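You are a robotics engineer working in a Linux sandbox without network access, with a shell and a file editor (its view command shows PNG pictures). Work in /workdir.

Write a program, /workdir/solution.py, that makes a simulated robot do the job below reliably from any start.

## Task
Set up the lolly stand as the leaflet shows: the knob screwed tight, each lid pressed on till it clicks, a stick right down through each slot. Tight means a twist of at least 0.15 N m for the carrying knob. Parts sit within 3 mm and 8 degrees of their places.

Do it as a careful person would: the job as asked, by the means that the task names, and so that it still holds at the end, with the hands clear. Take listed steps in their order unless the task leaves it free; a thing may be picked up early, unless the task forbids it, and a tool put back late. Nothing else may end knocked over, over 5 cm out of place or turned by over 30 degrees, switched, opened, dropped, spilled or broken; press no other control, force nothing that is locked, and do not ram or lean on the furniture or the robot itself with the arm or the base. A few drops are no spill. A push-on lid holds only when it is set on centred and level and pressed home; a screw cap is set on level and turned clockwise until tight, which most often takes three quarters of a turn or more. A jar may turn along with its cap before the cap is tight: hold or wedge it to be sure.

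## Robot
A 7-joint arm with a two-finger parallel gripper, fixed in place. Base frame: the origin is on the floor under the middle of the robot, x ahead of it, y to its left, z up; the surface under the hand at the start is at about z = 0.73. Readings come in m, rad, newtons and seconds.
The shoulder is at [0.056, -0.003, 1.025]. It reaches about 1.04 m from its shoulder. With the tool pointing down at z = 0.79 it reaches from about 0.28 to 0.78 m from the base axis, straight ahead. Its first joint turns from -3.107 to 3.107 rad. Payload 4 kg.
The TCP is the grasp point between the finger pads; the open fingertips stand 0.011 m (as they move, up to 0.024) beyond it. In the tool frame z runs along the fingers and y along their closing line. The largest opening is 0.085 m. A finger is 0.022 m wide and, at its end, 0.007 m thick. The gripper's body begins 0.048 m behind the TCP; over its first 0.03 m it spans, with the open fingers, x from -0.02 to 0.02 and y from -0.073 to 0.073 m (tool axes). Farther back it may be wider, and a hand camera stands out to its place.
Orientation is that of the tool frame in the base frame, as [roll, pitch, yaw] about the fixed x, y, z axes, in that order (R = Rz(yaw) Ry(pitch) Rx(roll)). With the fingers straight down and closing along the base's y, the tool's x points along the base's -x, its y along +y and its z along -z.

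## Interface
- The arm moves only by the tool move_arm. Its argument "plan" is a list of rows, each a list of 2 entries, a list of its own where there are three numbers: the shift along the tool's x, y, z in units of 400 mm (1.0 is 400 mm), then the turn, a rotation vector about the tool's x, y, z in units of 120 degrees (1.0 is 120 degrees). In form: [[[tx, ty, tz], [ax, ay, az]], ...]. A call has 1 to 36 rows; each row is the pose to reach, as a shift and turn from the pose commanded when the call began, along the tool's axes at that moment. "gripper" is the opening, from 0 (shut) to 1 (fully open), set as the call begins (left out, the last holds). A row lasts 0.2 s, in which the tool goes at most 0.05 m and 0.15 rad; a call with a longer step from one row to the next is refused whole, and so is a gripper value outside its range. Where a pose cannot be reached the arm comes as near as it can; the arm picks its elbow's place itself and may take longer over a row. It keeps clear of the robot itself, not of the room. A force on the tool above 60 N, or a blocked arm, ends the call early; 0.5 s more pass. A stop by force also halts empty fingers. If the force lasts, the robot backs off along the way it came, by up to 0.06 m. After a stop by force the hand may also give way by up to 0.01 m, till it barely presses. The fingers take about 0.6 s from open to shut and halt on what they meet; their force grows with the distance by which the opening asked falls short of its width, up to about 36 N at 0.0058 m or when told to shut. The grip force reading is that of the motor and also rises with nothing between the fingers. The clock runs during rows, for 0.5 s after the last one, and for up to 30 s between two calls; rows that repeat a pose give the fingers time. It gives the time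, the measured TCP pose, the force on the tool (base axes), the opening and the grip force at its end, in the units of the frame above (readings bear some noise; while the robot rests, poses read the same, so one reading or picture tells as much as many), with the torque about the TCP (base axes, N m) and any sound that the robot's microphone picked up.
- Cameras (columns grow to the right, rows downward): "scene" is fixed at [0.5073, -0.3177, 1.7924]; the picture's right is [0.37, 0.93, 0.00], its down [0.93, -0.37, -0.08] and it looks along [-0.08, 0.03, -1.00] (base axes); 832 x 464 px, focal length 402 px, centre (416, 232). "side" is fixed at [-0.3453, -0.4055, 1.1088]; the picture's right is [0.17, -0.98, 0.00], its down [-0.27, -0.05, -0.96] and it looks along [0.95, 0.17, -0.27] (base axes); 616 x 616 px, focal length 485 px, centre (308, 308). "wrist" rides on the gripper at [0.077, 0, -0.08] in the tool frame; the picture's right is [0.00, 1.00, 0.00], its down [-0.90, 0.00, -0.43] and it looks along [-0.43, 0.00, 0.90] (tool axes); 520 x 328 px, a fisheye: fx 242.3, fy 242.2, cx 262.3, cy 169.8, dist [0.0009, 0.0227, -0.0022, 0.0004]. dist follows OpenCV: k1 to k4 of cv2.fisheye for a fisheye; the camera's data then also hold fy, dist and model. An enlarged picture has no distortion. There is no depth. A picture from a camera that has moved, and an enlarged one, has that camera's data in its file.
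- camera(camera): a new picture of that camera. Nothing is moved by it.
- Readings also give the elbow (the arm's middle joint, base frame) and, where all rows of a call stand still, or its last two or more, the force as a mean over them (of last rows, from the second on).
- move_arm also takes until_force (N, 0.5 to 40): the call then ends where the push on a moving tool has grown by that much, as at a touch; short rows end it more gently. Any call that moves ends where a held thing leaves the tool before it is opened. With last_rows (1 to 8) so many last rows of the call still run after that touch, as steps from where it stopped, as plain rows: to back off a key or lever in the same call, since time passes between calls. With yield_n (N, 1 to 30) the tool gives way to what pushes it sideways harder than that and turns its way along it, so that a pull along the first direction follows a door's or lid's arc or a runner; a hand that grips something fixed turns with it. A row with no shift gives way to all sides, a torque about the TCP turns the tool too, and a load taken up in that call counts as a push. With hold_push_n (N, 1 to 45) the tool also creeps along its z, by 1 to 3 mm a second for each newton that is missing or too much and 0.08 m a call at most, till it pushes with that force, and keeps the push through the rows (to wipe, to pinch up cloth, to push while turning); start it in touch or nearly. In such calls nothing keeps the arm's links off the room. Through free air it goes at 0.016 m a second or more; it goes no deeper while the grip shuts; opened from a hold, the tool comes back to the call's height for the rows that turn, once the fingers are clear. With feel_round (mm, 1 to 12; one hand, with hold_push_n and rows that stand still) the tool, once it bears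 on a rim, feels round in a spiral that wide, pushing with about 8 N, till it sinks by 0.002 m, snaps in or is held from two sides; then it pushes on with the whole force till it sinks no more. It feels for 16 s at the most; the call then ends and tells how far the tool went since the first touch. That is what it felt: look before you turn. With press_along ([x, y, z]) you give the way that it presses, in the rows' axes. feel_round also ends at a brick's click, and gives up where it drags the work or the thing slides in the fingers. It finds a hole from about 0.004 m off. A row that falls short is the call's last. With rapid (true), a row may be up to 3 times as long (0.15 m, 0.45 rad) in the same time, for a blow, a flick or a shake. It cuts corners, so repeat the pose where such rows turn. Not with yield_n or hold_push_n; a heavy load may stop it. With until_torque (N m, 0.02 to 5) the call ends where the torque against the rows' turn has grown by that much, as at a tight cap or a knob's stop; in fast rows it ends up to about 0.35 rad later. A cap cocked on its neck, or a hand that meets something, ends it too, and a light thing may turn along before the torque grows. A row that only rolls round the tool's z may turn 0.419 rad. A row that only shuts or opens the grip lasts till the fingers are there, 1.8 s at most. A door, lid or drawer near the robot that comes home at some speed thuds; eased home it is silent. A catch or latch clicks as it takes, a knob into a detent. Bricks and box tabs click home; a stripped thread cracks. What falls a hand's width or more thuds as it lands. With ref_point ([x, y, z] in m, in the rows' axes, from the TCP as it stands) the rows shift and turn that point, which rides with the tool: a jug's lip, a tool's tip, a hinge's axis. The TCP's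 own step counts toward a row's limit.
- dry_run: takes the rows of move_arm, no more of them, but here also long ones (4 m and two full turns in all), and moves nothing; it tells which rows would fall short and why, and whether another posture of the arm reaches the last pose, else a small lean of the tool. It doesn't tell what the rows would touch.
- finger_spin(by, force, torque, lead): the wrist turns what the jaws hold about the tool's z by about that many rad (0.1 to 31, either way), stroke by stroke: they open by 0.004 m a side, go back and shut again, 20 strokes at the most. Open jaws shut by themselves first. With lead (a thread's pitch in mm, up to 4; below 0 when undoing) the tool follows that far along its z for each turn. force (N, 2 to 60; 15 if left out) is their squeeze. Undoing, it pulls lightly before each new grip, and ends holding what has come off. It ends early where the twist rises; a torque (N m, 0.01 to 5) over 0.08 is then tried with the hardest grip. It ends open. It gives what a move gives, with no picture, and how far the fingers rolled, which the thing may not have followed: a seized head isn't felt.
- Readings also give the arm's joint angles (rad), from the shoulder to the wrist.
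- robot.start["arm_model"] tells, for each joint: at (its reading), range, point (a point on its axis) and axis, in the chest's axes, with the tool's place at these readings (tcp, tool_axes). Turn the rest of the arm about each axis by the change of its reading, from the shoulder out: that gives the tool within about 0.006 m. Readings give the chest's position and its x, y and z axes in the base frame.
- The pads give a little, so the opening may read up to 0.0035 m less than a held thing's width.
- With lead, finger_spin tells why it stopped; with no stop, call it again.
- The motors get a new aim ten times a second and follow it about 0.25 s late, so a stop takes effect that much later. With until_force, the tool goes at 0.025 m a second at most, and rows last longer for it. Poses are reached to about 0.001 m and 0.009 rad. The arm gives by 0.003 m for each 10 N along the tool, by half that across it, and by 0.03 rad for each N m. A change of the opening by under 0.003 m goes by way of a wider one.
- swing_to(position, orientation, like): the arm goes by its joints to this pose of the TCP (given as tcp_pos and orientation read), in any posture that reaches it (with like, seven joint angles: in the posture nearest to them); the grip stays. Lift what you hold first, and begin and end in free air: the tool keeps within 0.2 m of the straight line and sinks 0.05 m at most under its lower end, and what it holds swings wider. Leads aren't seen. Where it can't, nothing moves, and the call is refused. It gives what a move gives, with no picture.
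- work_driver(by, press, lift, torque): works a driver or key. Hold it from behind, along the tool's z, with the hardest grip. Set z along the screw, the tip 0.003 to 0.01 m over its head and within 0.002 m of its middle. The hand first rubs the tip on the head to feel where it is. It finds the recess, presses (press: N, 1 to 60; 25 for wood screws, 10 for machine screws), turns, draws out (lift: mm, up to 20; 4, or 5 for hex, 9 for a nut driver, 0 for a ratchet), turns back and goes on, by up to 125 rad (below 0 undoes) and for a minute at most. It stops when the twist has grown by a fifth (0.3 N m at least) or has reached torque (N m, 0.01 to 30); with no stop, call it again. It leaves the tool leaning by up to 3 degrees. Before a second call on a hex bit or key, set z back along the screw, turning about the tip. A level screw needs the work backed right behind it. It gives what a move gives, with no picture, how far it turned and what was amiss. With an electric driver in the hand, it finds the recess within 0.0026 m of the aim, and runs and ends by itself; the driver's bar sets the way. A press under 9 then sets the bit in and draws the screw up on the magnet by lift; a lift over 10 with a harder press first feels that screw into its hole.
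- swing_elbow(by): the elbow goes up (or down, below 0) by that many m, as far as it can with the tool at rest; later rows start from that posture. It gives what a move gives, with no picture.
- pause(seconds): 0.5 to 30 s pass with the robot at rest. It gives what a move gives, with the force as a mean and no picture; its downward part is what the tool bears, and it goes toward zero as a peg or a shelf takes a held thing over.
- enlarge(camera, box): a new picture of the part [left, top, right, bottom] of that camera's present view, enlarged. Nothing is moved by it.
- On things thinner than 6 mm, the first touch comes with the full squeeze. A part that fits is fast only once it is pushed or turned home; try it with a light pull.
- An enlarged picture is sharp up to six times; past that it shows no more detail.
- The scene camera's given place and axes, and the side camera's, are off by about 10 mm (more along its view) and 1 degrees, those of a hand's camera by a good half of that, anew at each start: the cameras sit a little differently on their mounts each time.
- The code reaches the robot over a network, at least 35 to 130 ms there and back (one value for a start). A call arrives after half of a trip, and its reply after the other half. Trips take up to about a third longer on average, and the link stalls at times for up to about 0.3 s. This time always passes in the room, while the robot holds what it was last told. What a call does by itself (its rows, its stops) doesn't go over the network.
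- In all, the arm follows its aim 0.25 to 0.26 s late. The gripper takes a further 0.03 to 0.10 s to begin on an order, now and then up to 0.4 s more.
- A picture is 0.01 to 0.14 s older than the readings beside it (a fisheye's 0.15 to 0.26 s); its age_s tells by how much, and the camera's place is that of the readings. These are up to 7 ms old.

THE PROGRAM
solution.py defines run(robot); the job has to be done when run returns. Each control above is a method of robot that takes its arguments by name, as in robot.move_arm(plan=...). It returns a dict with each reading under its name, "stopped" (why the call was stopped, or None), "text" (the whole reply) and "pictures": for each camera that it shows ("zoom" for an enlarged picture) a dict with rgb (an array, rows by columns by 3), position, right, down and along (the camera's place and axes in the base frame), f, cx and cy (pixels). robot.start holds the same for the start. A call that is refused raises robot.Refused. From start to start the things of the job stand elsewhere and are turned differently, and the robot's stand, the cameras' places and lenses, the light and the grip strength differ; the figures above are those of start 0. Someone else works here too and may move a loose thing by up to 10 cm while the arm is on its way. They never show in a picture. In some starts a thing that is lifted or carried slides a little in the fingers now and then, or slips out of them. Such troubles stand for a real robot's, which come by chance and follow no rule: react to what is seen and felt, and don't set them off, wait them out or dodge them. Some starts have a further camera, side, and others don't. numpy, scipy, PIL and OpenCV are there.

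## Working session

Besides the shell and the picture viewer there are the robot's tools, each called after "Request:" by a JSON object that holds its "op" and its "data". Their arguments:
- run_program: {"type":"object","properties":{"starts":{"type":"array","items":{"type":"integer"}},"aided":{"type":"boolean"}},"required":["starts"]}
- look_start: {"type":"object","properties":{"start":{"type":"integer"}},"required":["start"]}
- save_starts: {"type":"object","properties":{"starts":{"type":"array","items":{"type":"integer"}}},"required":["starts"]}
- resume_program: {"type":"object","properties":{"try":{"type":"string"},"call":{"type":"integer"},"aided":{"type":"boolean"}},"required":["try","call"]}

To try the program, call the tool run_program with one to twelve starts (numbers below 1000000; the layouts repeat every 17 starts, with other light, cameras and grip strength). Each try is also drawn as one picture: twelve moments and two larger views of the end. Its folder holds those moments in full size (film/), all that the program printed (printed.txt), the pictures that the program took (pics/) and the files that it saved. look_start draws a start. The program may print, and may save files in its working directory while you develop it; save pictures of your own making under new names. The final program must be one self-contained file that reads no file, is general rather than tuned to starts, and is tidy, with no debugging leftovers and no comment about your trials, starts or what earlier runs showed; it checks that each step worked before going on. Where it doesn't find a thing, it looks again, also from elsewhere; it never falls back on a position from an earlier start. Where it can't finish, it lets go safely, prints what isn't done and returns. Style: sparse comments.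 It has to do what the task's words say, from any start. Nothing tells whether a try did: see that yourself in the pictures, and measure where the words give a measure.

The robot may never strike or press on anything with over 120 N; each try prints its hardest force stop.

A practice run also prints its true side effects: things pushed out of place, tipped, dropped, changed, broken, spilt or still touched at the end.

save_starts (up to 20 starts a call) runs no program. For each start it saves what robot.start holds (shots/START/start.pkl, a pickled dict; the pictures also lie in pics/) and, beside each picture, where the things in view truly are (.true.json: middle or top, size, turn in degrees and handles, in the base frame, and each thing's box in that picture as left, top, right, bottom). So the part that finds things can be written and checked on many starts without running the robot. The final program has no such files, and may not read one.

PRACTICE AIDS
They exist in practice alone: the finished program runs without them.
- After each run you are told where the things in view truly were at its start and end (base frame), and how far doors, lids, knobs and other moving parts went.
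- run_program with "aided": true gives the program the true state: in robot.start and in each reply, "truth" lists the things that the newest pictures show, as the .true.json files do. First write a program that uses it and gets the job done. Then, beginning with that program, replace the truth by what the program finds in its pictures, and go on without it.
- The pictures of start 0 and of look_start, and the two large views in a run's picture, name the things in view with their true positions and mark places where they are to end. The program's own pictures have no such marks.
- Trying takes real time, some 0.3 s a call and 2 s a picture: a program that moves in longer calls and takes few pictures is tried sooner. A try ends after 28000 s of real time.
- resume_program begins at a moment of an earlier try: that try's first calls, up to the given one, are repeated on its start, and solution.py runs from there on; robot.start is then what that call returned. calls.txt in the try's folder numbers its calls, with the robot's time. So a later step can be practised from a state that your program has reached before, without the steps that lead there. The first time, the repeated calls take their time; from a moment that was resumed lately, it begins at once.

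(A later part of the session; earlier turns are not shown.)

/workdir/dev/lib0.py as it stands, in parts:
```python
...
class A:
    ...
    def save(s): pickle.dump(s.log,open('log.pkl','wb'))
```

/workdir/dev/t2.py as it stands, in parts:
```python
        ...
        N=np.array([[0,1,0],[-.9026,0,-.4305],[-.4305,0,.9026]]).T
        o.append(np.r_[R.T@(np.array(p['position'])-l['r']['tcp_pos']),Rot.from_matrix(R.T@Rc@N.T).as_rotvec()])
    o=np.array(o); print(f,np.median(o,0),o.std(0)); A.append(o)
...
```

View /workdir/pics/a.png

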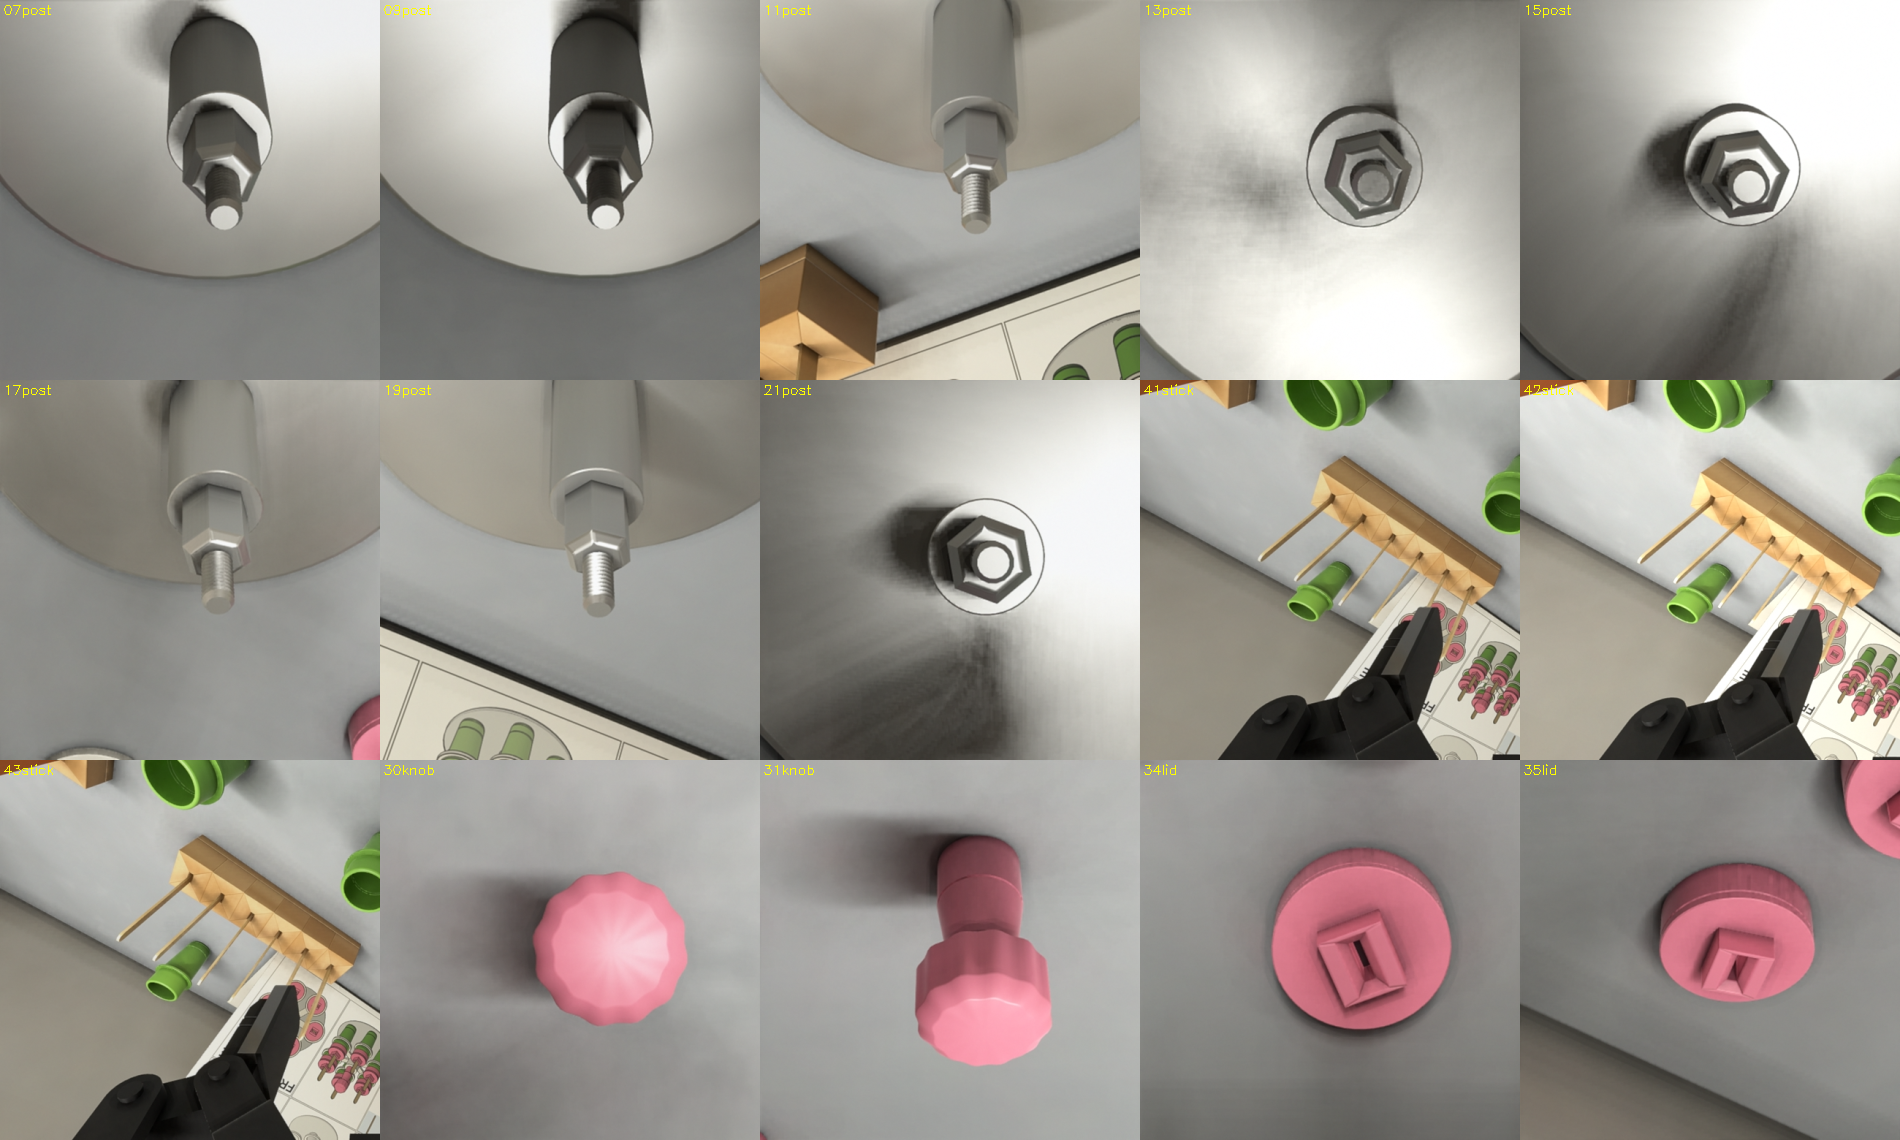

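```bash
mkdir -p /workdir/src; cd /workdir; cat > src/a_geometry.py <<'E'
"""Sets up the lolly stand: ring holder, knob, moulds, lids and sticks, in the leaflet's order."""
from itertools import product

import cv2
import numpy as np
from scipy.ndimage import map_coordinates, maximum_filter
from scipy.spatial.transform import Rotation

UP = np.array([0., 0., 1.])


class Unfinished(Exception):
    """A step that could not be done."""


# ---------------------------------------------------------------- frames

def frame(axes=np.eye(3), origin=(0, 0, 0)):
    pose = np.eye(4)
    pose[:3, :3], pose[:3, 3] = axes, origin
    return pose


def turn(vector):
    return Rotation.from_rotvec(vector).as_matrix()


def rotvec(axes):
    return Rotation.from_matrix(axes).as_rotvec()


def twist(six):
    return frame(turn(six[3:6]), six[:3])


def upright(origin, yaw=0.):
    return frame(turn(yaw * UP), origin)


def raised(pose, by):
    return frame(origin=by * UP) @ pose


def inv(pose):
    return frame(pose[:3, :3].T, -pose[:3, :3].T @ pose[:3, 3])


def apply(pose, points):
    return points @ pose[:3, :3].T + pose[:3, 3]


def norm(vectors):
    return np.linalg.norm(vectors, axis=-1)


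def unit(vectors):
    return vectors / np.maximum(norm(vectors), 1e-12)[..., None]


def level(angle):
    return np.stack([np.cos(angle), np.sin(angle), np.zeros_like(angle)], -1)


def bearing(vector):
    return np.arctan2(vector[..., 1], vector[..., 0])


def wrap(angle, period=2 * np.pi):
    return (angle + period / 2) % period - period / 2


def lean(pose):
    return np.arccos(np.clip(pose[2, 2], -1, 1))


def attitude(heading, tilt):
    """Tool axes with the camera's side toward `heading` and the fingers leaning that way by `tilt`."""
    return turn(heading * UP) @ turn([0, -tilt, 0]) @ np.diag([1., -1., -1.])


# ---------------------------------------------------------------- the hand

MOUNT = frame(attitude(np.pi / 2, 0) @ np.diag([1., -1., -1.]), (.0771, 0, -.0804))
MOUNT[:3, :3] = turn([0, -.445, 0]) @ MOUNT[:3, :3]


def fingertip(width):
    """How far the fingertips stand beyond the TCP."""
    return np.sqrt(.0571 ** 2 - (width / 2 - .0042) ** 2) - .0331


def hand_boxes(width):
    """The hand as boxes in the tool frame, each a low and a high corner."""
    gap, tip = width / 2, fingertip(width)
    finger = np.array([[(-.011, gap, tip - .038), (.011, gap + .007, tip)],
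                       [(-.008, gap, tip - .04), (.008, gap + .0145, tip - .006)],
                       [(-.018, gap, tip - .06), (.018, gap + .034, tip - .039)],
                       [(-.018, .01, -.095), (.018, .061 + gap / 3, tip - .06)]])
    body = [[(-.02, -.04, -.075), (.02, .04, -.048)],
            [(-.038, -.04, -.16), (.038, .04, -.075)],
            [(-.058, -.016, -.118), (-.034, .016, -.083)],
            [(.066, -.014, -.113), (.104, .014, -.078)],
            [(.03, -.045, -.162), (.08, .045, -.14)],
            [(-.044, -.044, -.35), (.044, .044, -.16)]]
    return np.concatenate([finger, np.sort(finger * [1, -1, 1], axis=1), body])


def hand_points(width):
    """Points along the edges of the hand's boxes."""
    points = []
    for low, high in hand_boxes(width):
        pitch = .008 if high[2] > -.1 else .03
        axes = [np.linspace(a, b, int((b - a) / pitch) + 2) for a, b in zip(low, high)]
        grid = np.stack(np.meshgrid(*axes), -1).reshape(-1, 3)
        points.append(grid[((grid == low) | (grid == high)).sum(1) >= 2])
    return np.concatenate(points)


# ---------------------------------------------------------------- the parts

# Radius against height; a part's frame lies in the middle of its foot.
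PROFILE = {kind: np.array(nodes).T for kind, nodes in {
    'base': [(0, .078), (.004, .078), (.0041, .0127), (.0565, .0127), (.0566, .009), (.075, .009),
             (.079, .004), (.0935, .004)],
    'holder': [(0, .017), (.022, .017)],
    'knob': [(0, .011), (.015, .011), (.0399, .0076), (.04, .0157), (.0535, .0157), (.058, .011)],
    'mould': [(0, .0138), (.026, .016), (.0528, .0181), (.053, .022), (.0552, .022), (.0554, .0184),
              (.074, .0184), (.075, .0175)],
    'lid': [(0, .022), (.0134, .022), (.0135, .009), (.022, .009)],
    'stick': [(z, .004) for z in np.linspace(0, .114, 9)],
    'rack': [(0, .022), (.03, .022)]}.items()}
RINGS = .062 * level(np.arange(6) * np.pi / 3)
SLOTS = np.array([(0, y, 0) for y in np.arange(-2.5, 3) * .032])
RACK = np.array([.022, .096, .03])

# What an edge shows in: brightness of either sign, or a colour that is stronger inside.
PLAIN, LIGHT, GREEN, PINK, WOOD = range(5)


def circle(radius, z, channel, count=48, centre=0., side=1, bulge=0.):
    """Edge points as rows of place, tangent, outward direction, channel and rounding."""
    out = level((np.arange(count) + .5) * 2 * np.pi / count)
    return np.c_[out * radius + z * UP + centre, np.cross(UP, out), out * side, [(channel, bulge)] * count]


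def segment(start, end, out, channel, count):
    share = np.arange(1, count + 1)[:, None] / (count + 1)
    return np.c_[start + (end - start) * share, [[*unit(end - start), *out, channel, 0]] * count]


def polygon(corners, channel, count, side=1):
    corners = np.array(corners)
    return np.vstack([segment(a, b, side * np.cross(unit(b - a), UP), channel, count)
                      for a, b in zip(corners, np.roll(corners, -1, 0))])


def hexagon(across, z, side=1):
    return polygon(level(np.radians(30 + 60 * np.arange(6))) * across / 3 ** .5 + z * UP, PLAIN, 5, side)


def rectangle(x, y, z, channel, count):
    return polygon([(x, y, z), (-x, y, z), (-x, -y, z), (x, -y, z)], channel, count)


def flanks(r0, z0, r1, z1, eye, channel, count):
    """The two outlines of a cone as the eye sees them."""
    cosine = (r0 + (r1 - r0) / (z1 - z0) * (eye[2] - z0)) / max(norm(eye[:2]), 1e-6)
    if abs(cosine) > .9:
        return np.zeros((0, 11))
    sides = level(bearing(eye) + np.array([1, -1]) * np.arccos(cosine))
    return np.vstack([segment(out * r0 + z0 * UP, out * r1 + z1 * UP, out, channel, count) for out in sides])


def facing_away(edges, eye, margin=0.):
    return edges[(unit(eye - edges[:, :3]) * edges[:, 6:9]).sum(1) < margin]


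def edge_model(kind, eye):
    """The edges that a part shows to an eye, both in the part's frame."""
    if kind == 'base':
        edges = [facing_away(circle(.078, .002, PLAIN, 96), eye, .2), circle(.0127, .0565, PLAIN, 36),
                 circle(.003, .0935, PLAIN, 12), flanks(.0127, .008, .0127, .0565, eye, PLAIN, 10)]
    elif kind == 'holder':
        rings = np.vstack([circle(radius, .0037, PLAIN, 30, centre, side)
                           for centre in RINGS for radius, side in ((.026, 1), (.019, -1))])
        edges = [facing_away(rings[norm(rings[:, :2]) > .038], eye, .05),
                 facing_away(np.vstack([circle(.017, .022, PLAIN, 24), hexagon(.017, .022, -1)]), eye, .2)]
    elif kind == 'knob':
        edges = [circle(r, z, PINK, 36) for r, z in ((.011, 0), (.0155, .04), (.0155, .0535), (.011, .058))]
        edges += [flanks(.011, 0, .011, .015, eye, PINK, 6), flanks(.011, .015, .0076, .04, eye, PINK, 8),
                  flanks(.0155, .04, .0155, .0535, eye, PINK, 6)]
    elif kind == 'mould':
        edges = [circle(.0138, 0, GREEN), circle(.021, .0542, GREEN, bulge=.001),
                 circle(.0172, .0738, GREEN, bulge=.0012), circle(.0172, .0738, LIGHT, side=-1, bulge=.0012),
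                 flanks(.0138, 0, .0181, .053, eye, GREEN, 12), flanks(.0184, .056, .0184, .074, eye, GREEN, 6)]
    elif kind == 'lid':
        edges = [circle(.022, 0, PINK, 64), circle(.022, .0134, PINK, 64),
                 flanks(.022, 0, .022, .0134, eye, PINK, 4)]
    elif kind == 'rack':
        edges = [facing_away(rectangle(*RACK, WOOD, 16), eye),
                 facing_away(rectangle(*RACK[:2], 0, WOOD, 16) * np.repeat([1, 1, -1, 1], [3, 3, 3, 2]), eye)
                 * np.repeat([1, 1, -1, 1], [3, 3, 3, 2])]
    return np.vstack(edges)


class Thing:
    def __init__(self, kind, pose):
        self.kind, self.pose = kind, pose

    @property
    def origin(self):
        return self.pose[:3, 3]

    @property
    def yaw(self):
        return bearing(self.pose[:3, 0])

    def ball(self):
        """Middle and radius of a ball that holds the thing."""
        heights, radii = PROFILE[self.kind]
        radius = .1 if self.kind in ('holder', 'rack') else np.hypot(radii, heights - heights[-1] / 2).max()
        return apply(self.pose, heights[-1] / 2 * UP), radius

    def contains(self, points):
        local = apply(inv(self.pose), points)
        z, radius = local[..., 2], norm(local[..., :2])
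        if self.kind in ('rack', 'stick'):
            half = RACK * [1, 1, .5] if self.kind == 'rack' else np.array([.005, .0015, .057])
            return (abs(local - half[2] * UP) < half - .0003).all(-1)
        inside = radius < np.interp(z, *PROFILE[self.kind], left=0, right=0) - .0003
        if self.kind == 'holder':
            flat = level(wrap(bearing(local), np.pi / 3)) * radius[..., None]
            off = norm(flat - RINGS[0])
            spoke = (abs(flat[..., 1]) < .006) & (radius < .04)
            inside |= (z > 0) & (z < .0036) & (spoke | (off > .019) & (off < .026))
        return inside

    def blocks(self, points, ways, length):
        """Which rays, from points along unit ways, pass through the thing."""
        middle, radius = self.ball()
        nearest = ((middle - points) * ways).sum(1)
        near = (norm(points + ways * nearest[:, None] - middle) < radius) & (nearest > -radius)
        steps = nearest[near, None] + np.linspace(-radius, radius, 64)
        inside = self.contains(points[near, None] + ways[near, None] * steps[..., None])
        near[near] = (inside & (steps > .001) & (steps < length)).any(1)
        return near

    def columns(self):
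        """Upright cylinders that cover the thing, as rows of x, y, top and radius."""
        nodes = [(0, 0, z, r) for z, r in PROFILE[self.kind].T]
        if self.kind == 'holder':
            nodes += [(x, y, .004, .026) for x, y, _ in RINGS]
        if self.kind == 'rack':
            nodes = [(0, y, RACK[2], .027) for _, y, _ in SLOTS]
        nodes = np.array(nodes)
        return np.c_[apply(self.pose, nodes[:, :3]) + np.outer(nodes[:, 3] * np.sin(lean(self.pose)), UP), nodes[:, 3]]
E
cat > src/b_vision.py <<'E'


# ---------------------------------------------------------------- pictures

class View:
    """A picture and its camera. `error` is the mounting error that all wrist views share."""

    def __init__(self, picture, error, width=.085):
        axes = np.array([picture[key] for key in ('right', 'down', 'along')]).T
        self.given = frame(Rotation.from_matrix(axes).as_matrix(), picture['position'])
        self.tool = self.given @ inv(MOUNT)
        self.error, self.width = error, width
        self.focal = np.array([picture['f'], picture.get('fy', picture['f'])])
        self.centre = np.array([picture['cx'], picture['cy']]) - .5
        self.dist = picture.get('dist')
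        self.raw = picture['rgb']  #D
        self.rgb = cv2.GaussianBlur(picture['rgb'].astype(np.float32), (0, 0), .8)
        self.size = np.array(self.rgb.shape[1::-1])
        r, g, b = self.rgb.transpose(2, 0, 1)
        light = (r + g + b) / 3
        self.channels = np.array([light, light, g - (r + b) / 2, r - g, r - b])

    @property
    def pose(self):
        return self.given @ twist(self.error)

    @property
    def eye(self):
        return self.pose[:3, 3]

    def project(self, points):
        local = apply(inv(self.pose), points)
        if self.dist is None:
            return self.centre + self.focal * local[..., :2] / np.maximum(local[..., 2:], 1e-4)
        angle = np.arctan2(norm(local[..., :2]), local[..., 2])
        angle = angle * np.polyval([*self.dist[::-1], 1], np.minimum(angle, 1.3) ** 2)
        return self.centre + self.focal * unit(local[..., :2]) * angle[..., None]

    def covers(self, pixels):
        inside = ((pixels > 3) & (pixels < self.size - 4)).all(-1)
        return inside if self.dist is None else inside & (norm(pixels - self.centre) < 1.08 * self.focal[0])

    def behind_hand(self, points, margin=.0005):
        start, end = apply(inv(self.tool), self.eye), apply(inv(self.tool), points)
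        boxes = hand_boxes(self.width)[:9] + np.array([-margin, margin])[:, None]
        shares = (boxes[None] - start) / (end - start + 1e-9)[:, None, None]
        enter, leave = shares.min(2).max(-1), shares.max(2).min(-1)
        return ((enter < leave) & (enter > 0) & (enter < 1)).any(1)

    def colour(self, channel):
        """Where the picture has a part's colour, whatever the light and the camera's cast."""
        logs = np.log(self.rgb + 8)
        tints = (logs - logs.mean(2, keepdims=True)).reshape(-1, 3)
        bright = self.channels[LIGHT].ravel() > np.median(self.channels[LIGHT])
        r, g, b = (logs - np.median(tints[bright], 0)).transpose(2, 0, 1)
        mask = {GREEN: (g - r > .1) & (g - b > .3), PINK: (r - g > .25) & (b - g > -.06),
                WOOD: (r - g > .1) & (g - b > .17) & (r - b > .4)}[channel]
        return mask.astype(np.float32)

    def sample(self, image, points):
        """An image's values at a grid of points; NaN where the view does not show them."""
        shown = np.ones(image.shape, np.uint8)
        for low, high in hand_boxes(self.width)[:9] if self.dist is not None else []:
            corners = self.project(apply(self.tool, np.array(list(product(*zip(low - .002, high + .002))))))
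            cv2.fillConvexPoly(shown, cv2.convexHull(corners.astype(np.int32)), 0)
        pixels = self.project(points).astype(np.float32)
        values = cv2.remap(np.where(shown, image, np.nan).astype(np.float32), pixels, None, cv2.INTER_LINEAR)
        return np.where(self.covers(pixels), values, np.nan)


class Edges:
    """The strength of a picture's edges across a thing's visible model edges, within a span."""

    def __init__(self, view, thing, others, span, model=None):
        eye = view.eye
        rows = edge_model(thing.kind, apply(inv(thing.pose), eye)) if model is None else model
        points = apply(thing.pose, rows[:, :3])
        ways, out = unit(eye - points), rows[:, 6:9] @ thing.pose[:3, :3].T
        across = unit(np.cross(rows[:, 3:6] @ thing.pose[:3, :3].T, ways))
        across *= np.sign((across * out).sum(1))[:, None]
        points = points + across * rows[:, 10:]
        channel, beside = rows[:, 9].astype(int), points + across * .0006
        hidden = ~view.covers(view.project(points)) | view.behind_hand(beside)
        if model is None:
            behind = thing.blocks(beside, -ways, 1.) & (channel >= GREEN)
            hidden |= behind | thing.blocks(beside + ways * .002, ways, 1.) & (channel != LIGHT)
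        for other in others:
            if other is not thing:
                hidden |= other.blocks(beside, ways, 1.)
        self.points, self.across, channel = points[~hidden], across[~hidden], channel[~hidden]
        self.step = norm(thing.ball()[0] - eye) / view.focal[0]
        self.half = max(int(span / self.step), 3)
        offsets = np.arange(-self.half - 1, self.half + 2) * self.step
        u, v = np.moveaxis(view.project(self.points[:, None] + self.across[:, None] * offsets[:, None]), -1, 0)
        values, light = (map_coordinates(view.channels, [u * 0 + which, v, u], order=1, mode='nearest')
                         for which in (channel[:, None], LIGHT))
        drop = (values[:, :-2] - values[:, 2:]) / (light.mean(1, keepdims=True) + 20)
        self.strength = np.where(channel[:, None] == PLAIN, abs(drop), drop)

    def support(self, shifts):
        """How well the edges would fit, for each shift of the thing."""
        index = np.rint(shifts @ self.across.T / self.step).astype(int) + self.half
        padded = np.pad(np.tanh(np.maximum(self.strength, 0) / .08), ((0, 0), (1, 1)))
        return padded[np.arange(len(padded)), np.clip(index + 1, 0, 2 * self.half + 2)].sum(1)

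    def offsets(self):
        """For each point the distance to the picture's edge, and whether there is one."""
        nearness = np.exp(-.5 * np.linspace(-1, 1, 2 * self.half + 1) ** 2)
        index = np.clip((self.strength * nearness).argmax(1), 1, 2 * self.half - 1)
        before, peak, after = (self.strength[np.arange(len(index)), index + k] for k in (-1, 0, 1))
        fraction = np.clip((after - before) / np.maximum(2 * (2 * peak - before - after), 1e-6), -1, 1)
        return (index - self.half + fraction) * self.step, (peak > .025) & (peak >= before) & (peak >= after)

    def equations(self, about):
        """Weighted rows that tie a small twist of the thing, in the frame `about`, to its edges."""
        offsets, found = self.offsets()
        noise = max(self.step, .0004)
        weight = found / noise / np.sqrt(1 + (offsets / noise) ** 2)
        points, across = apply(inv(about), self.points), self.across @ about[:3, :3]
        return np.c_[across, np.cross(points, across)] * weight[:, None], offsets * weight

    def agreeing(self):
        offsets, found = self.offsets()
        return found & (abs(offsets) < max(self.step, .0006))


STANDING = np.array([.02, .02, 1e-5, 1e-5, 1e-5, .1])


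def fit(views, group, others, search=.004, slack=STANDING, about=None):
    """Moves a rigid group of things onto its edges in the views. Returns the share that agrees.

    `slack` is how far each part of the twist may be expected to go, in the frame `about`."""
    about = group[0].pose.copy() if about is None else about
    starts = [thing.pose for thing in group]

    def edges_at(six, span):
        for thing, start in zip(group, starts):
            thing.pose = about @ twist(six) @ inv(about) @ start
        return [Edges(view, thing, others, span) for view in views for thing in group]

    six = np.zeros(6)
    edges = edges_at(six, search * 1.5)
    steps = np.arange(-search, search, max(min(e.step for e in edges), search / 25))
    shifts = np.zeros((len(steps) ** 2, 3))
    shifts[:, np.argsort(slack[:3])[1:]] = list(product(steps, steps))
    six[:3] = shifts[sum(e.support(shifts @ about[:3, :3].T) for e in edges).argmax()]
    for span in (.003, .002, .0015, .0012, .001):
        rows, wanted = zip(*(e.equations(about @ twist(six)) for e in edges_at(six, span)))
        six += np.linalg.lstsq(np.vstack([*rows, np.diag(1 / slack)]), np.r_[np.concatenate(wanted), -six / slack],
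                               rcond=None)[0]
    agreeing = np.concatenate([e.agreeing() for e in edges_at(six, .0015)])
    return agreeing.sum() / max(len(agreeing), 25)


def best_yaw(views, thing, model, yaws, others=()):
    """Turns a thing about its own axis to where `model` fits best. Returns how much that stands out."""
    poses = [thing.pose @ upright((0, 0, 0), yaw) for yaw in yaws]
    scores = np.zeros(len(poses))
    for view, (k, pose) in product(views, enumerate(poses)):
        edges = Edges(view, Thing(thing.kind, pose), [o for o in others if o is not thing], 0, model)
        scores[k] += np.tanh(np.maximum(edges.strength[:, 2:5].max(1), 0) / .15).sum()
    scores = scores - scores.min()
    top = np.where(abs(wrap(np.arange(len(yaws)) - scores.argmax(), len(yaws))) <= 3, scores, 0) ** 4
    nearby = yaws[scores.argmax()] + wrap(yaws - yaws[scores.argmax()], len(yaws) * (yaws[1] - yaws[0]))
    thing.pose = thing.pose @ upright((0, 0, 0), top @ nearby / max(top.sum(), 1e-9))
    return scores.max() / len(model) / len(views)


class Ground:
    """A square of the table, as a grid onto which views are laid flat."""

    def __init__(self, centre, z, half=.55, cell=.0025):
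        steps = np.arange(-half, half, cell)
        self.cell = cell
        self.points = np.stack(np.meshgrid(steps, steps, [0.], indexing='ij'), -1)[:, :, 0] + [*centre[:2], z]

    def lay(self, view, image, height=0.):
        return view.sample(image, self.points + height * UP)

    def slopes(self, view, height=0.):
        """The view's brightness gradient on the grid, squashed to a length under one."""
        light = self.lay(view, np.log(view.channels[LIGHT] + 8), height)
        slope = np.stack(np.gradient(light), -1)
        return slope / (norm(slope) + .04)[..., None]

    def disc(self, radius):
        size = int(radius / self.cell + 1)
        return (np.hypot(*np.mgrid[-size:size + 1, -size:size + 1]) * self.cell <= radius).astype(np.float32)

    def match(self, image, shape, yaws):
        """The pose at which `shape`, a test on level points, correlates best with the image."""
        size = int(.11 / self.cell)
        offsets = np.stack([*np.mgrid[-size:size + 1, -size:size + 1] * self.cell, np.zeros((2 * size + 1,) * 2)], -1)
        best = (-1, None)
        for yaw in yaws:
            pattern = cv2.GaussianBlur(shape(offsets @ turn(yaw * UP)).astype(np.float32), (0, 0), .8)
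            padded = np.nan_to_num(image).astype(np.float32) + .01 * (np.indices(image.shape).sum(0) % 2).astype(np.float32)
            scores = cv2.matchTemplate(padded, pattern, cv2.TM_CCOEFF_NORMED)
            i, j = np.unravel_index(scores.argmax(), scores.shape)
            if scores[i, j] > best[0]:
                best = (scores[i, j], upright(self.points[i + size, j + size], yaw))
        return best

    def peaks(self, scores, least):
        tops = (scores == maximum_filter(scores, 9)) & (scores > least)
        return self.points[tops][np.argsort(-scores[tops])]


def mean_of(layers, doubt=0.):
    """The mean over the layers that have a value; `doubt` counts against thin evidence."""
    return np.nansum(layers, 0) / np.maximum(np.isfinite(layers).sum(0) + doubt, 1e-6)
E
cat > src/c_scene.py <<'E'


# ---------------------------------------------------------------- the scene

# Colour, and (height, radius) of level cuts that lie inside a standing part.
CUTS = {'lid': (PINK, [(.007, .021)]),
        'knob': (PINK, [(.007, .01), (.025, .008), (.047, .015)]),
        'mould': (GREEN, [(.005, .013), (.035, .016), (.07, .018)])}


class Scene:
    """What is known of the table: its height, the things on it and what the hand must keep off."""

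    def __init__(self):
        self.error = np.zeros(6)
        self.table = .73
        self.things = []
        self.clutter = np.zeros((0, 4))
        self.walls = []
        self.leaflet = None

    def rough_middles(self, picture):
        """Where the green and the pink parts gather, from the room's camera."""
        view = View(picture, np.zeros(6))
        ground = Ground(np.zeros(2), self.table, 1.1, .005)
        middles = []
        for channel in (GREEN, PINK):
            points = ground.points[ground.lay(view, view.colour(channel), .03) > .5]
            points = points[norm(points[:, :2]) < 1.]
            middles.append(np.median(points, 0) if len(points) > 20 else None)
        return middles

    def find_holder(self, view, centre, height=0.):
        ground = Ground(centre, self.table + height)
        light = ground.lay(view, np.log(view.channels[LIGHT] + 8), .003)
        blur = [cv2.GaussianBlur(layer.astype(np.float32), (0, 0), 5) for layer in (np.nan_to_num(light), np.isfinite(light))]
        relief = np.clip(light - blur[0] / (blur[1] + 1e-6), -.15, .15)
        shape = Thing('holder', np.eye(4))
        score, pose = ground.match(relief, lambda points: shape.contains(points + .002 * UP), np.radians(np.arange(0, 60, 5)))
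        log('holder score', score)  #D
        return Thing('holder', pose) if score > .35 else None

    def find_base(self, views, centre):
        ground = Ground(centre, self.table)
        rims = mean_of([norm(ground.slopes(view, .003)) for view in views], .5)
        score, pose = ground.match(rims, lambda points: abs(norm(points) - .078) < .002, [0.])
        base = Thing('base', pose)
        share = fit(views, [base], self.things)
        log('base score', score, share)  #D
        return base if score > .25 and share > .4 else None

    def find_rack(self, views, centre):
        ground = Ground(centre, self.table, .6, .004)
        wood = mean_of([ground.lay(view, view.colour(WOOD), RACK[2] - .005) for view in views], .3)
        score, pose = ground.match(wood, lambda points: (abs(points) < RACK).all(-1), np.radians(np.arange(0, 180, 4)))
        rack = Thing('rack', pose)
        share = fit(views, [rack], self.things, .008)
        log('rack score', score, share)  #D
        if score < .55 or share < .4:
            return None
        solid = ground.points[::2, ::2][cv2.erode(wood, np.ones((3, 3)))[::2, ::2] > .7]
        solid = solid[(abs(apply(inv(rack.pose), solid)) > RACK + .02).any(1)]
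        self.clutter = np.c_[solid + .1 * UP, np.full(len(solid), .006)]
        return rack

    def find_standing(self, kind, views, centre, half=.55):
        """The standing parts of a kind, best first, that are not among the known things."""
        ground, (channel, cuts) = Ground(centre, self.table, half), CUTS[kind]
        layers = []
        for view in views:
            mask = view.colour(channel)
            filled = []
            for z, radius in cuts:
                flat, disc = ground.lay(view, mask, z), ground.disc(radius)
                share, shown = (cv2.filter2D(layer.astype(np.float32), -1, disc / disc.sum())
                                for layer in (np.nan_to_num(flat), np.isfinite(flat)))
                filled.append(np.where(shown > .9, share, np.nan))
            layers.append(np.mean(filled, 0))
        found = []
        for place in ground.peaks(mean_of(layers, .1), .65)[:25]:
            part = Thing(kind, upright(place))
            if any(norm(place[:2] - t.origin[:2]) < .03 for t in self.things + [t for _, t in found]):
                continue
            share = fit(views, [part], self.things, .006)
            log('  ', kind, part.origin, round(share, 2))  #D
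            if share > .6:
                found.append((share, part))
        return [part for _, part in sorted(found, key=lambda pair: -pair[0])]

    def calibrate(self, views, things):
        """Fits the camera's mounting error, the table's height and the standing things together."""
        for span in (.003, .003, .002, .0015, .001, .001):
            blocks, wanted = [], []
            for view, (k, thing) in product(views, enumerate(things)):
                edges = Edges(view, thing, self.things, span)
                if edges.agreeing().sum() < .3 * len(edges.points):
                    continue
                own, offsets = edges.equations(thing.pose)
                block = np.zeros((len(own), 7 + 3 * len(things)))
                block[:, :6], block[:, 6] = -edges.equations(view.pose)[0], own[:, 2]
                block[:, 7 + 3 * k:10 + 3 * k] = own[:, [0, 1, 5]]
                blocks.append(block)
                wanted.append(offsets)
            damping = np.diag(np.full(7 + 3 * len(things), 30.))
            change = np.linalg.lstsq(np.vstack([*blocks, damping]), np.r_[np.concatenate(wanted), 0 * damping[0]], rcond=None)[0]
            self.shift_calibration(change[:7])
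            for thing, (x, y, yaw) in zip(things, change[7:].reshape(-1, 3)):
                thing.pose = thing.pose @ upright((x, y, 0), yaw)
        log('calibrated', self.error, self.table, np.median(abs(np.concatenate(wanted))))  #D

    def shift_calibration(self, change):
        error = twist(self.error) @ twist(change[:6])
        self.error[:] = *error[:3, 3], *rotvec(error[:3, :3])
        self.table += change[6]
        for thing in self.things:
            thing.pose = raised(thing.pose, change[6])

    def calibrate_roughly(self, views, centre):
        """A first calibration, from where the holder seems to lie in each view. Returns the holder."""
        seen = []
        for view in views:
            holder = self.find_holder(view, centre)
            if holder and fit([view], [holder], [], .005, np.array([.02, .02, .02, .02, .02, .1])) > .45:
                edges = Edges(view, holder, [], .002)
                offsets, good = edges.offsets()[0], edges.agreeing()
                seen.append((view, holder, edges.points[good], edges.across[good], offsets[good]))
        if len(seen) < 3:
            return None
        holder = Thing('holder', upright([*seen[0][1].origin[:2], self.table], seen[0][1].yaw))
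        sights = []
        for view, own, points, across, offsets in seen:
            relabel = upright((0, 0, 0), own.yaw - holder.yaw - wrap(own.yaw - holder.yaw, np.pi / 3))
            sights.append((view, apply(relabel @ inv(own.pose), points), across @ view.pose[:3, :3],
                           apply(inv(view.pose), points + across * offsets[:, None])))
        for _ in range(5):
            rows, wanted = [np.diag(np.repeat([.03, 0], [7, 3]))], [np.zeros(10)]
            for view, model, across, found in sights:
                points = apply(inv(view.pose) @ holder.pose, model)
                normal = across @ (inv(view.pose) @ holder.pose)[:3, :3]
                rows.append(np.c_[-across, -np.cross(points, across), normal[:, [2, 0, 1]], np.cross(model, normal)[:, 2]])
                wanted.append(((found - points) * across).sum(1))
            change = np.linalg.lstsq(np.vstack(rows), np.concatenate(wanted), rcond=None)[0]
            self.shift_calibration(change[:7])
            holder.pose = holder.pose @ upright((*change[7:9], change[6]), change[9])
        log('rough', len(seen), self.error, self.table, np.median(abs(np.concatenate(wanted))))  #D
        return holder
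E
cat > dev/off.py <<'E'
import sys,glob,json,pickle,time,re,numpy as np
np.set_printoptions(precision=4,suppress=True,linewidth=200)
from PIL import Image
VERB=[True]
def log(*a):
    if VERB[0]: print(*a)
for f in sorted(glob.glob('/workdir/src/[a-y]_*.py')): exec(compile(open(f).read(),f,'exec'))
def truth(s):
    return json.load(open(f'/workdir/shots/{s%17}/pics/000_scene.true.json'))['things']
def load(f):
    p=json.load(open(f[:-4]+'.json')); p['rgb']=np.array(Image.open(f).convert('RGB')); return p
def overlay(view,things,others=None,scale=1):
    im=cv2.resize(view.raw,None,fx=scale,fy=scale,interpolation=cv2.INTER_CUBIC)
    for t in things:
        e=Edges(view,t,things if others is None else others,.0015)
        for p,ok in zip(view.project(e.points),e.agreeing()):
            cv2.circle(im,tuple((((p+.5)*scale-.5)*16).astype(int)),16,(0,0,255) if ok else (255,0,0),-1,cv2.LINE_AA,4)
    return im
def sheet(ims,cols,out='/workdir/pics/a.png'):
    H=max(i.shape[0] for i in ims); W=max(i.shape[1] for i in ims)
    ims=[np.pad(i,((0,H-i.shape[0]),(0,W-i.shape[1]),(0,0))) for i in ims]
    while len(ims)%cols: ims.append(ims[0]*0)
    Image.fromarray(np.vstack([np.hstack(ims[j:j+cols]) for j in range(0,len(ims),cols)])).save(out)
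E
cat > dev/t3.py <<'E'
exec(open('/workdir/dev/off.py').read())
print(MOUNT)
for s in map(int,sys.argv[1:]):
    print('== start',s); t0=time.time()
    L=pickle.load(open(f'runs/009_start{s}/log.pkl','rb')); sc=Scene()
    mids=sc.rough_middles(load(f'runs/009_start{s}/pics/000_scene.png')); C=(mids[0]+mids[1])/2; print(mids)
    V=[View(l['pic'],sc.error) for l in L]; F=[v for v in V if v.dist is not None]; Zs=[v for v in V if v.dist is None]
    h=sc.calibrate_roughly(F[:4],C); sc.things.append(h); print(time.time()-t0)
    sc.calibrate(F,[h])
    for k in('lid','knob','mould'): sc.things+=sc.find_standing(k,F,C)
    print(time.time()-t0)
    sc.calibrate(F,sc.things)
    sc.calibrate(V,sc.things)
    sc.things+=[sc.find_base(F,C),sc.find_rack(F,C)]; sc.things=[t for t in sc.things if t]
    print(time.time()-t0)
    for t in truth(s):
        if 'stick' in t['name']: continue
        d=[norm(x.origin[:2]-t['centre'][:2]) for x in sc.things]; x=sc.things[np.argmin(d)]
        print(x.kind,np.round((x.origin[:2]-t['centre'][:2])*1e3,1),end=' ')
    print(); print([t.kind for t in sc.things].count('lid'),len(sc.things))
    pickle.dump((sc.error,sc.table,[(t.kind,t.pose) for t in sc.things]),open(f'/tmp/sc{s}.pkl','wb'))
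sheet([overlay(v,sc.things,scale=2) for v in F[:1]+F[2:3]+F[4:]],2)
E
python3 dev/t3.py 1
```

```text
[[ 0.     -0.9026 -0.4305  0.0771]
 [ 1.      0.      0.      0.    ]
 [ 0.     -0.4305  0.9026 -0.0804]
 [ 0.      0.      0.      1.    ]]
== start 1
[array([ 0.7 , -0.21,  0.73]), array([0.535, 0.105, 0.73 ])]
holder score 0.6120485
holder score 0.60451883
holder score 0.59403366
holder score 0.57626086
rough 4 [-0.0023  0.0004  0.0031  0.0061  0.0009  0.0109] 0.7298388213970028 0.00011993345122912857
0.7867002487182617
calibrated [-0.0024  0.0004  0.003   0.0062  0.0014  0.0106] 0.7299246557946477 0.07023120645778935
   lid [0.5604 0.3185 0.7299] 0.86
   lid [0.4766 0.1647 0.7299] 0.7
   lid [0.4742 0.2742 0.7299] 0.82
   lid [0.4553 0.0217 0.7299] 0.67
   lid [0.5482 0.2108 0.7299] 0.73
   lid [0.3289 0.1199 0.7299] 0.71
   mould [ 0.5869 -0.1962  0.7299] 0.73
   mould [ 0.5022 -0.1447  0.7299] 0.79
   mould [ 0.7368 -0.0251  0.7299] 0.85
   mould [ 0.8039 -0.3053  0.7299] 0.85
   mould [ 0.6892 -0.3503  0.7299] 0.76
   mould [ 0.45   -0.2224  0.7299] 0.82
4.647188425064087
calibrated [-0.0019 -0.0002  0.0035  0.0049 -0.      0.0096] 0.7303424766632719 0.15717913049464138
calibrated [-0.0021 -0.0004  0.0039  0.0051 -0.0002  0.0089] 0.7296423225760538 0.17108596088629086
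base score 0.58175945 0.39892183288409705
rack score 0.9379873 0.4780701754385965
11.041332244873047
mould [121.9 -47.9] holder [-0.1 -0. ] mould [-0.1 -0.6] mould [0.9 0.1] mould [ 1.  -0.8] mould [ 1.  -0.7] mould [ 0.6 -0.2] mould [ 1.4 -0.7] lid [75.  74.7] lid [0.4 0.8] 
6 14
```

View /workdir/pics/a.png

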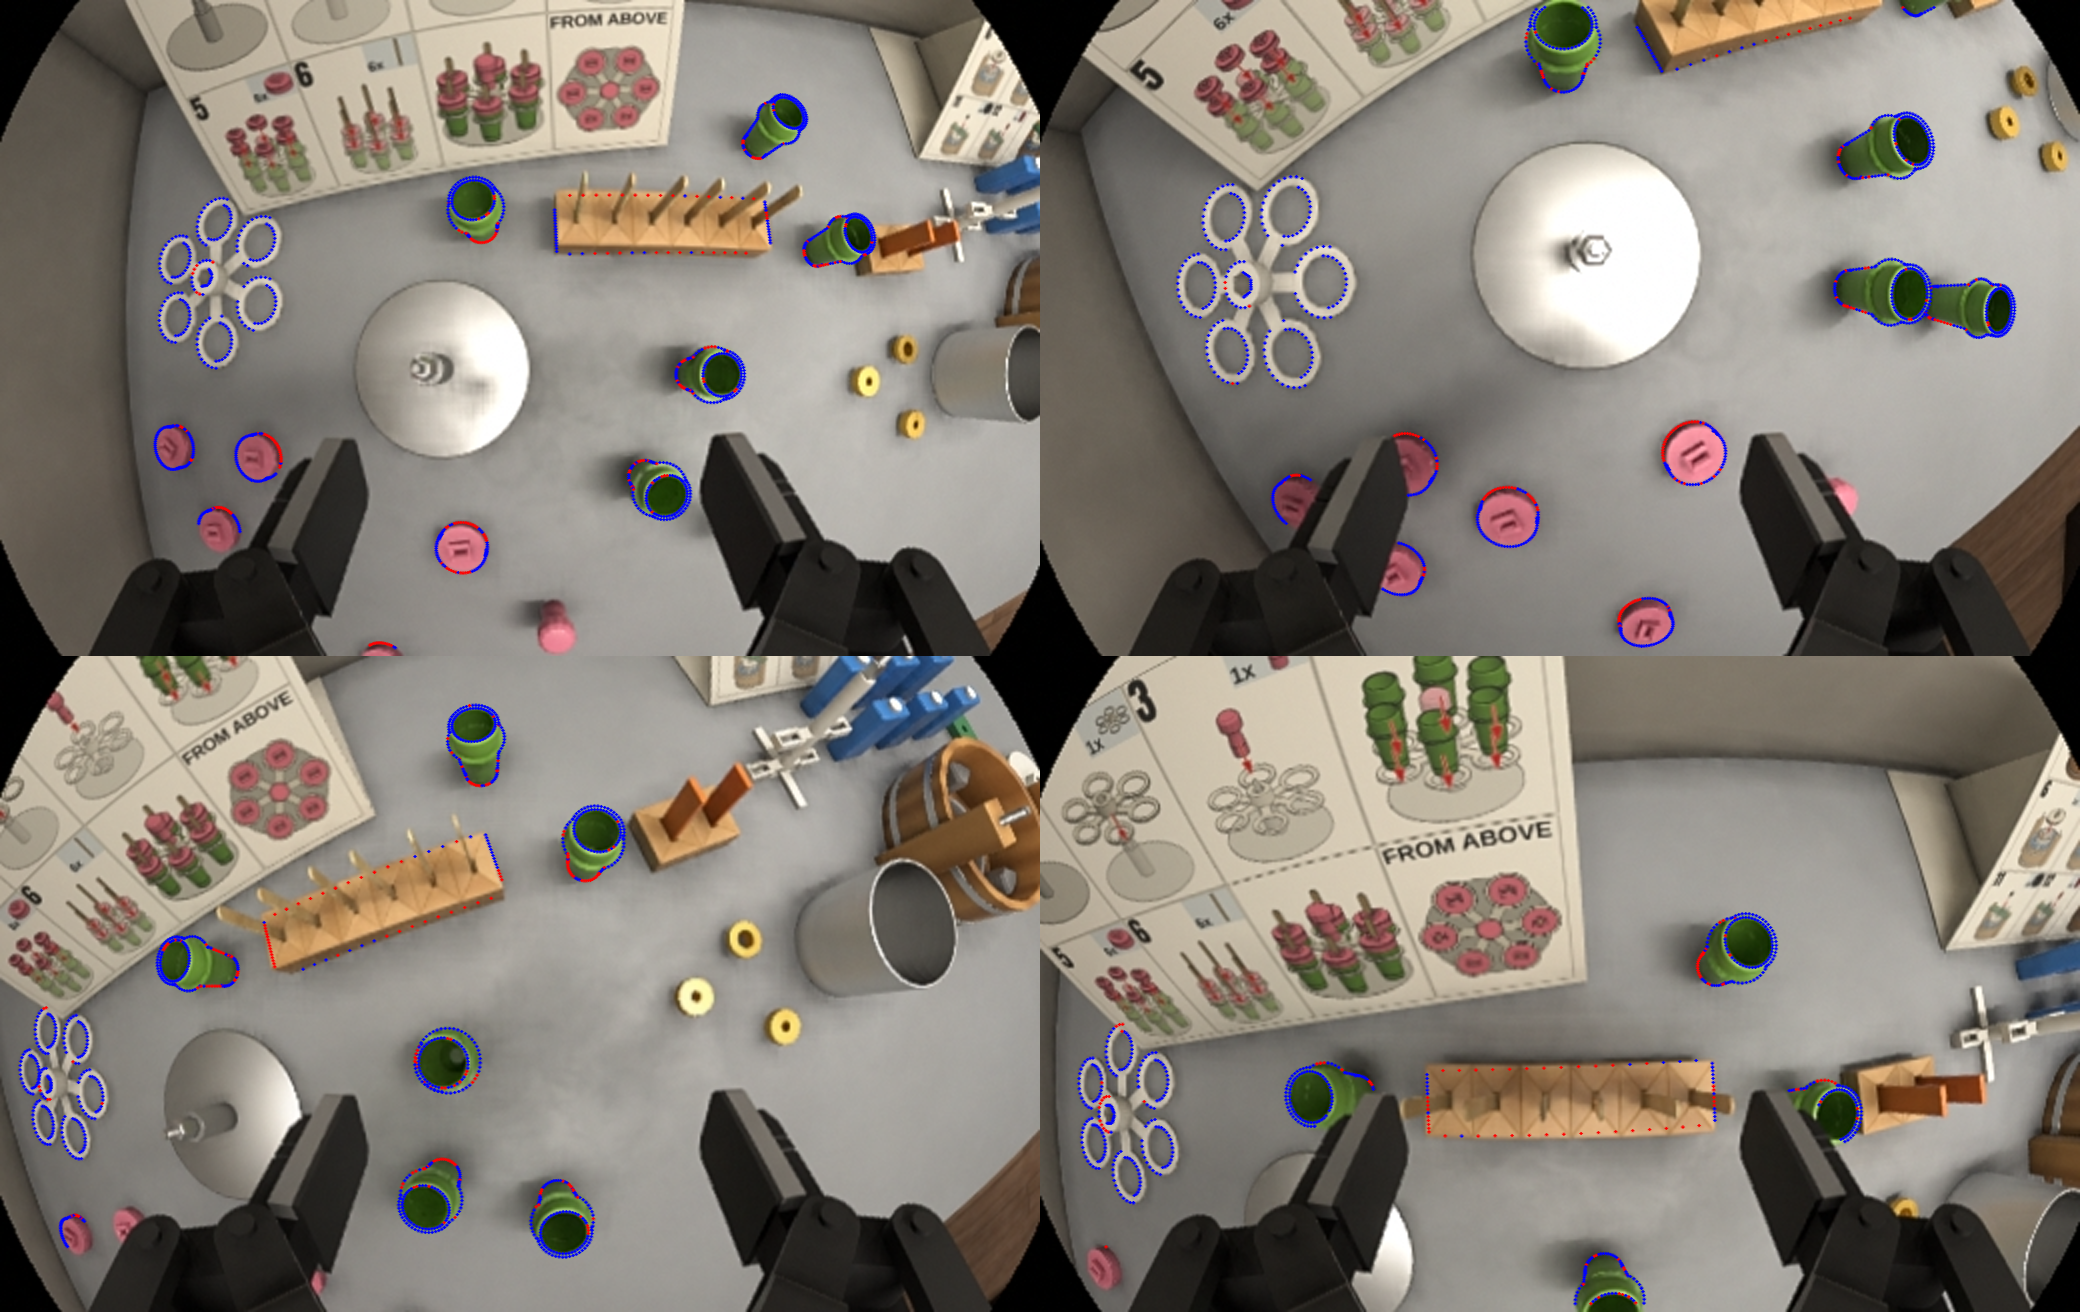

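```bash
cd /workdir; cat > dev/t4.py <<'E'
exec(open('/workdir/dev/off.py').read())
VERB[0]=False
ims=[]; out={}
for s in (0,1,2,3,5,6,7,8,9,10,11,12):
    L=pickle.load(open(f'runs/009_start{s}/log.pkl','rb')); sc=Scene()
    mids=sc.rough_middles(load(f'runs/009_start{s}/pics/000_scene.png')); C=(mids[0]+mids[1])/2
    V=[View(l['pic'],sc.error) for l in L]; F=[v for v in V if v.dist is not None]; Zs=[v for v in V if v.dist is None]
    h=sc.calibrate_roughly(F[:4],C); sc.things.append(h)
    res=[]
    for vs in (F,Zs,V):
        sc.calibrate(vs,[h]); res.append(np.r_[sc.error*1e3,sc.table*1e3-730])
        # pad front faces
        y,z=np.meshgrid(np.arange(-.062,.062,.0002),np.arange(.02,-.04,-.0002)); P=apply(F[0].tool,np.stack([y*0+.011,y,z],-1))
        im=np.mean([cv2.remap(v.raw,F[0].project(P).astype(np.float32),None,cv2.INTER_CUBIC) for v in F[:1]],0)
    ims.append(np.clip(im*2,0,255).astype(np.uint8)); 
    for yy in(-.0425,.0425): cv2.line(ims[-1],(int((yy+.062)/.0002),0),(int((yy+.062)/.0002),300),(255,0,0))
    cv2.line(ims[-1],(0,int((.02-fingertip(.085))/.0002)),(620,int((.02-fingertip(.085))/.0002)),(255,0,0))
    print(s,np.round(res[2],2),'F-V',np.round(res[0]-res[2],2),'Z-V',np.round(res[1]-res[2],2))
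    T=[t for t in truth(s) if 'holder' in t['name']][0]; print('    holder',np.round((h.origin[:2]-T['centre'][:2])*1e3,1),round(np.degrees(wrap(h.yaw-np.radians(T['yaw']),np.pi/3)),1))
    out[s]=(sc.error.copy(),sc.table,h.pose,C)
pickle.dump(out,open('dev/cal9.pkl','wb'))
sheet(ims,3)
E
python3 dev/t4.py
```

```text
0 [ 0.64  1.99 -0.64  1.92  2.62  2.08  0.71] F-V [ 0.05  0.26 -1.33 -0.38  0.34  1.69  1.07] Z-V [ 0.59  0.6   0.4   1.47 -1.71  1.31 -0.17]
    holder [0.1 0.6] 0.1
1 [-3.04 -0.58  3.01  4.59  2.23  8.97 -0.37] F-V [ 0.61  1.01  0.01  1.65 -0.82  1.62  0.3 ] Z-V [ 0.22 -0.03 -0.02 -0.02 -0.77  0.8   0.05]
    holder [0.1 0.2] 0.1
2 [ -5.    -0.71 -10.46   0.49   2.83   2.32   0.18] F-V [ 0.41 -0.   -0.69 -0.72 -0.41  0.42  0.9 ] Z-V [ 0.16  0.47  0.15  1.2  -0.65  1.32 -0.15]
    holder [-1.2 -0.2] 0.0
3 [-0.48 -4.35  3.59 -5.8   4.88 -0.88  0.48] F-V [ 0.38  1.15 -0.5   2.13 -0.2   0.15  0.77] Z-V [ 0.61  0.04  0.42  0.23 -1.9   1.53 -0.36]
    holder [-0.9 -1.3] 0.5
5 [ 1.06 -0.83 -0.55 -5.08 -4.73  0.    0.41] F-V [ 0.38  1.4  -1.15  1.67 -0.63  2.28  1.47] Z-V [ 0.32  0.22  0.09  0.62 -1.06  1.29 -0.04]
    holder [-0.4 -0.2] 0.5
6 [  1.21  -0.49  -2.08  -3.12  11.58 -10.06  -0.7 ] F-V [ 0.47  0.88 -1.05  1.48 -0.47 -0.48  1.45] Z-V [ 0.03  0.66  0.26  1.22 -0.43  3.59 -0.21]
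    holder [-0.  -0.4] 0.4
7 [-0.91  3.9  -2.13 -3.3   3.75 -4.89  0.35] F-V [ 0.13  0.98 -0.8   1.61  0.11  0.7   1.1 ] Z-V [ 0.62  0.32  0.41  0.88 -1.93  2.23 -0.34]
    holder [-0.5 -0. ] 0.1
8 [-5.24 -5.23  0.95 -2.05 -6.54 -5.7   0.95] F-V [ 0.01 -0.3  -1.   -1.88  0.3   1.01  0.95] Z-V [ 0.05  0.69  0.15  1.91 -0.3   1.03 -0.01]
    holder [-0.1 -1. ] -0.2
9 [-0.64 -3.37 -7.3  -3.38  2.06 -6.11  1.92] F-V [ 0.04  0.33 -0.8   0.05  0.39  0.59  0.4 ] Z-V [ 0.34  0.65  0.2   1.69 -1.19  1.66  0.06]
    holder [-1.3 -0.2] 0.3
10 [ 4.19 -0.65 -2.44  6.29 -0.32 -5.56  0.89] F-V [ 0.17  0.61 -0.38  0.66 -0.04  1.52  0.37] Z-V [ 0.18 -0.28  0.04 -0.5  -0.42 -0.94 -0.03]
    holder [0.  0.1] 0.1
11 [ -0.53  -1.25  -5.46 -13.93   5.95  -5.41   1.54] F-V [ 0.2   0.26 -1.1  -0.36  0.27  0.28  0.79] Z-V [ 0.25  0.68  0.21  1.8  -1.01  1.89  0.03]
    holder [-0.7 -0.1] -0.2
12 [ 3.69  1.98 -2.64 -5.36 -6.85 -2.13  1.24] F-V [ 0.17  0.12 -1.16 -0.67  0.2   1.2   0.98] Z-V [-0.15  0.29  0.04  0.78  0.19  0.77  0.07]
    holder [-0.4  0. ] -0.2
```

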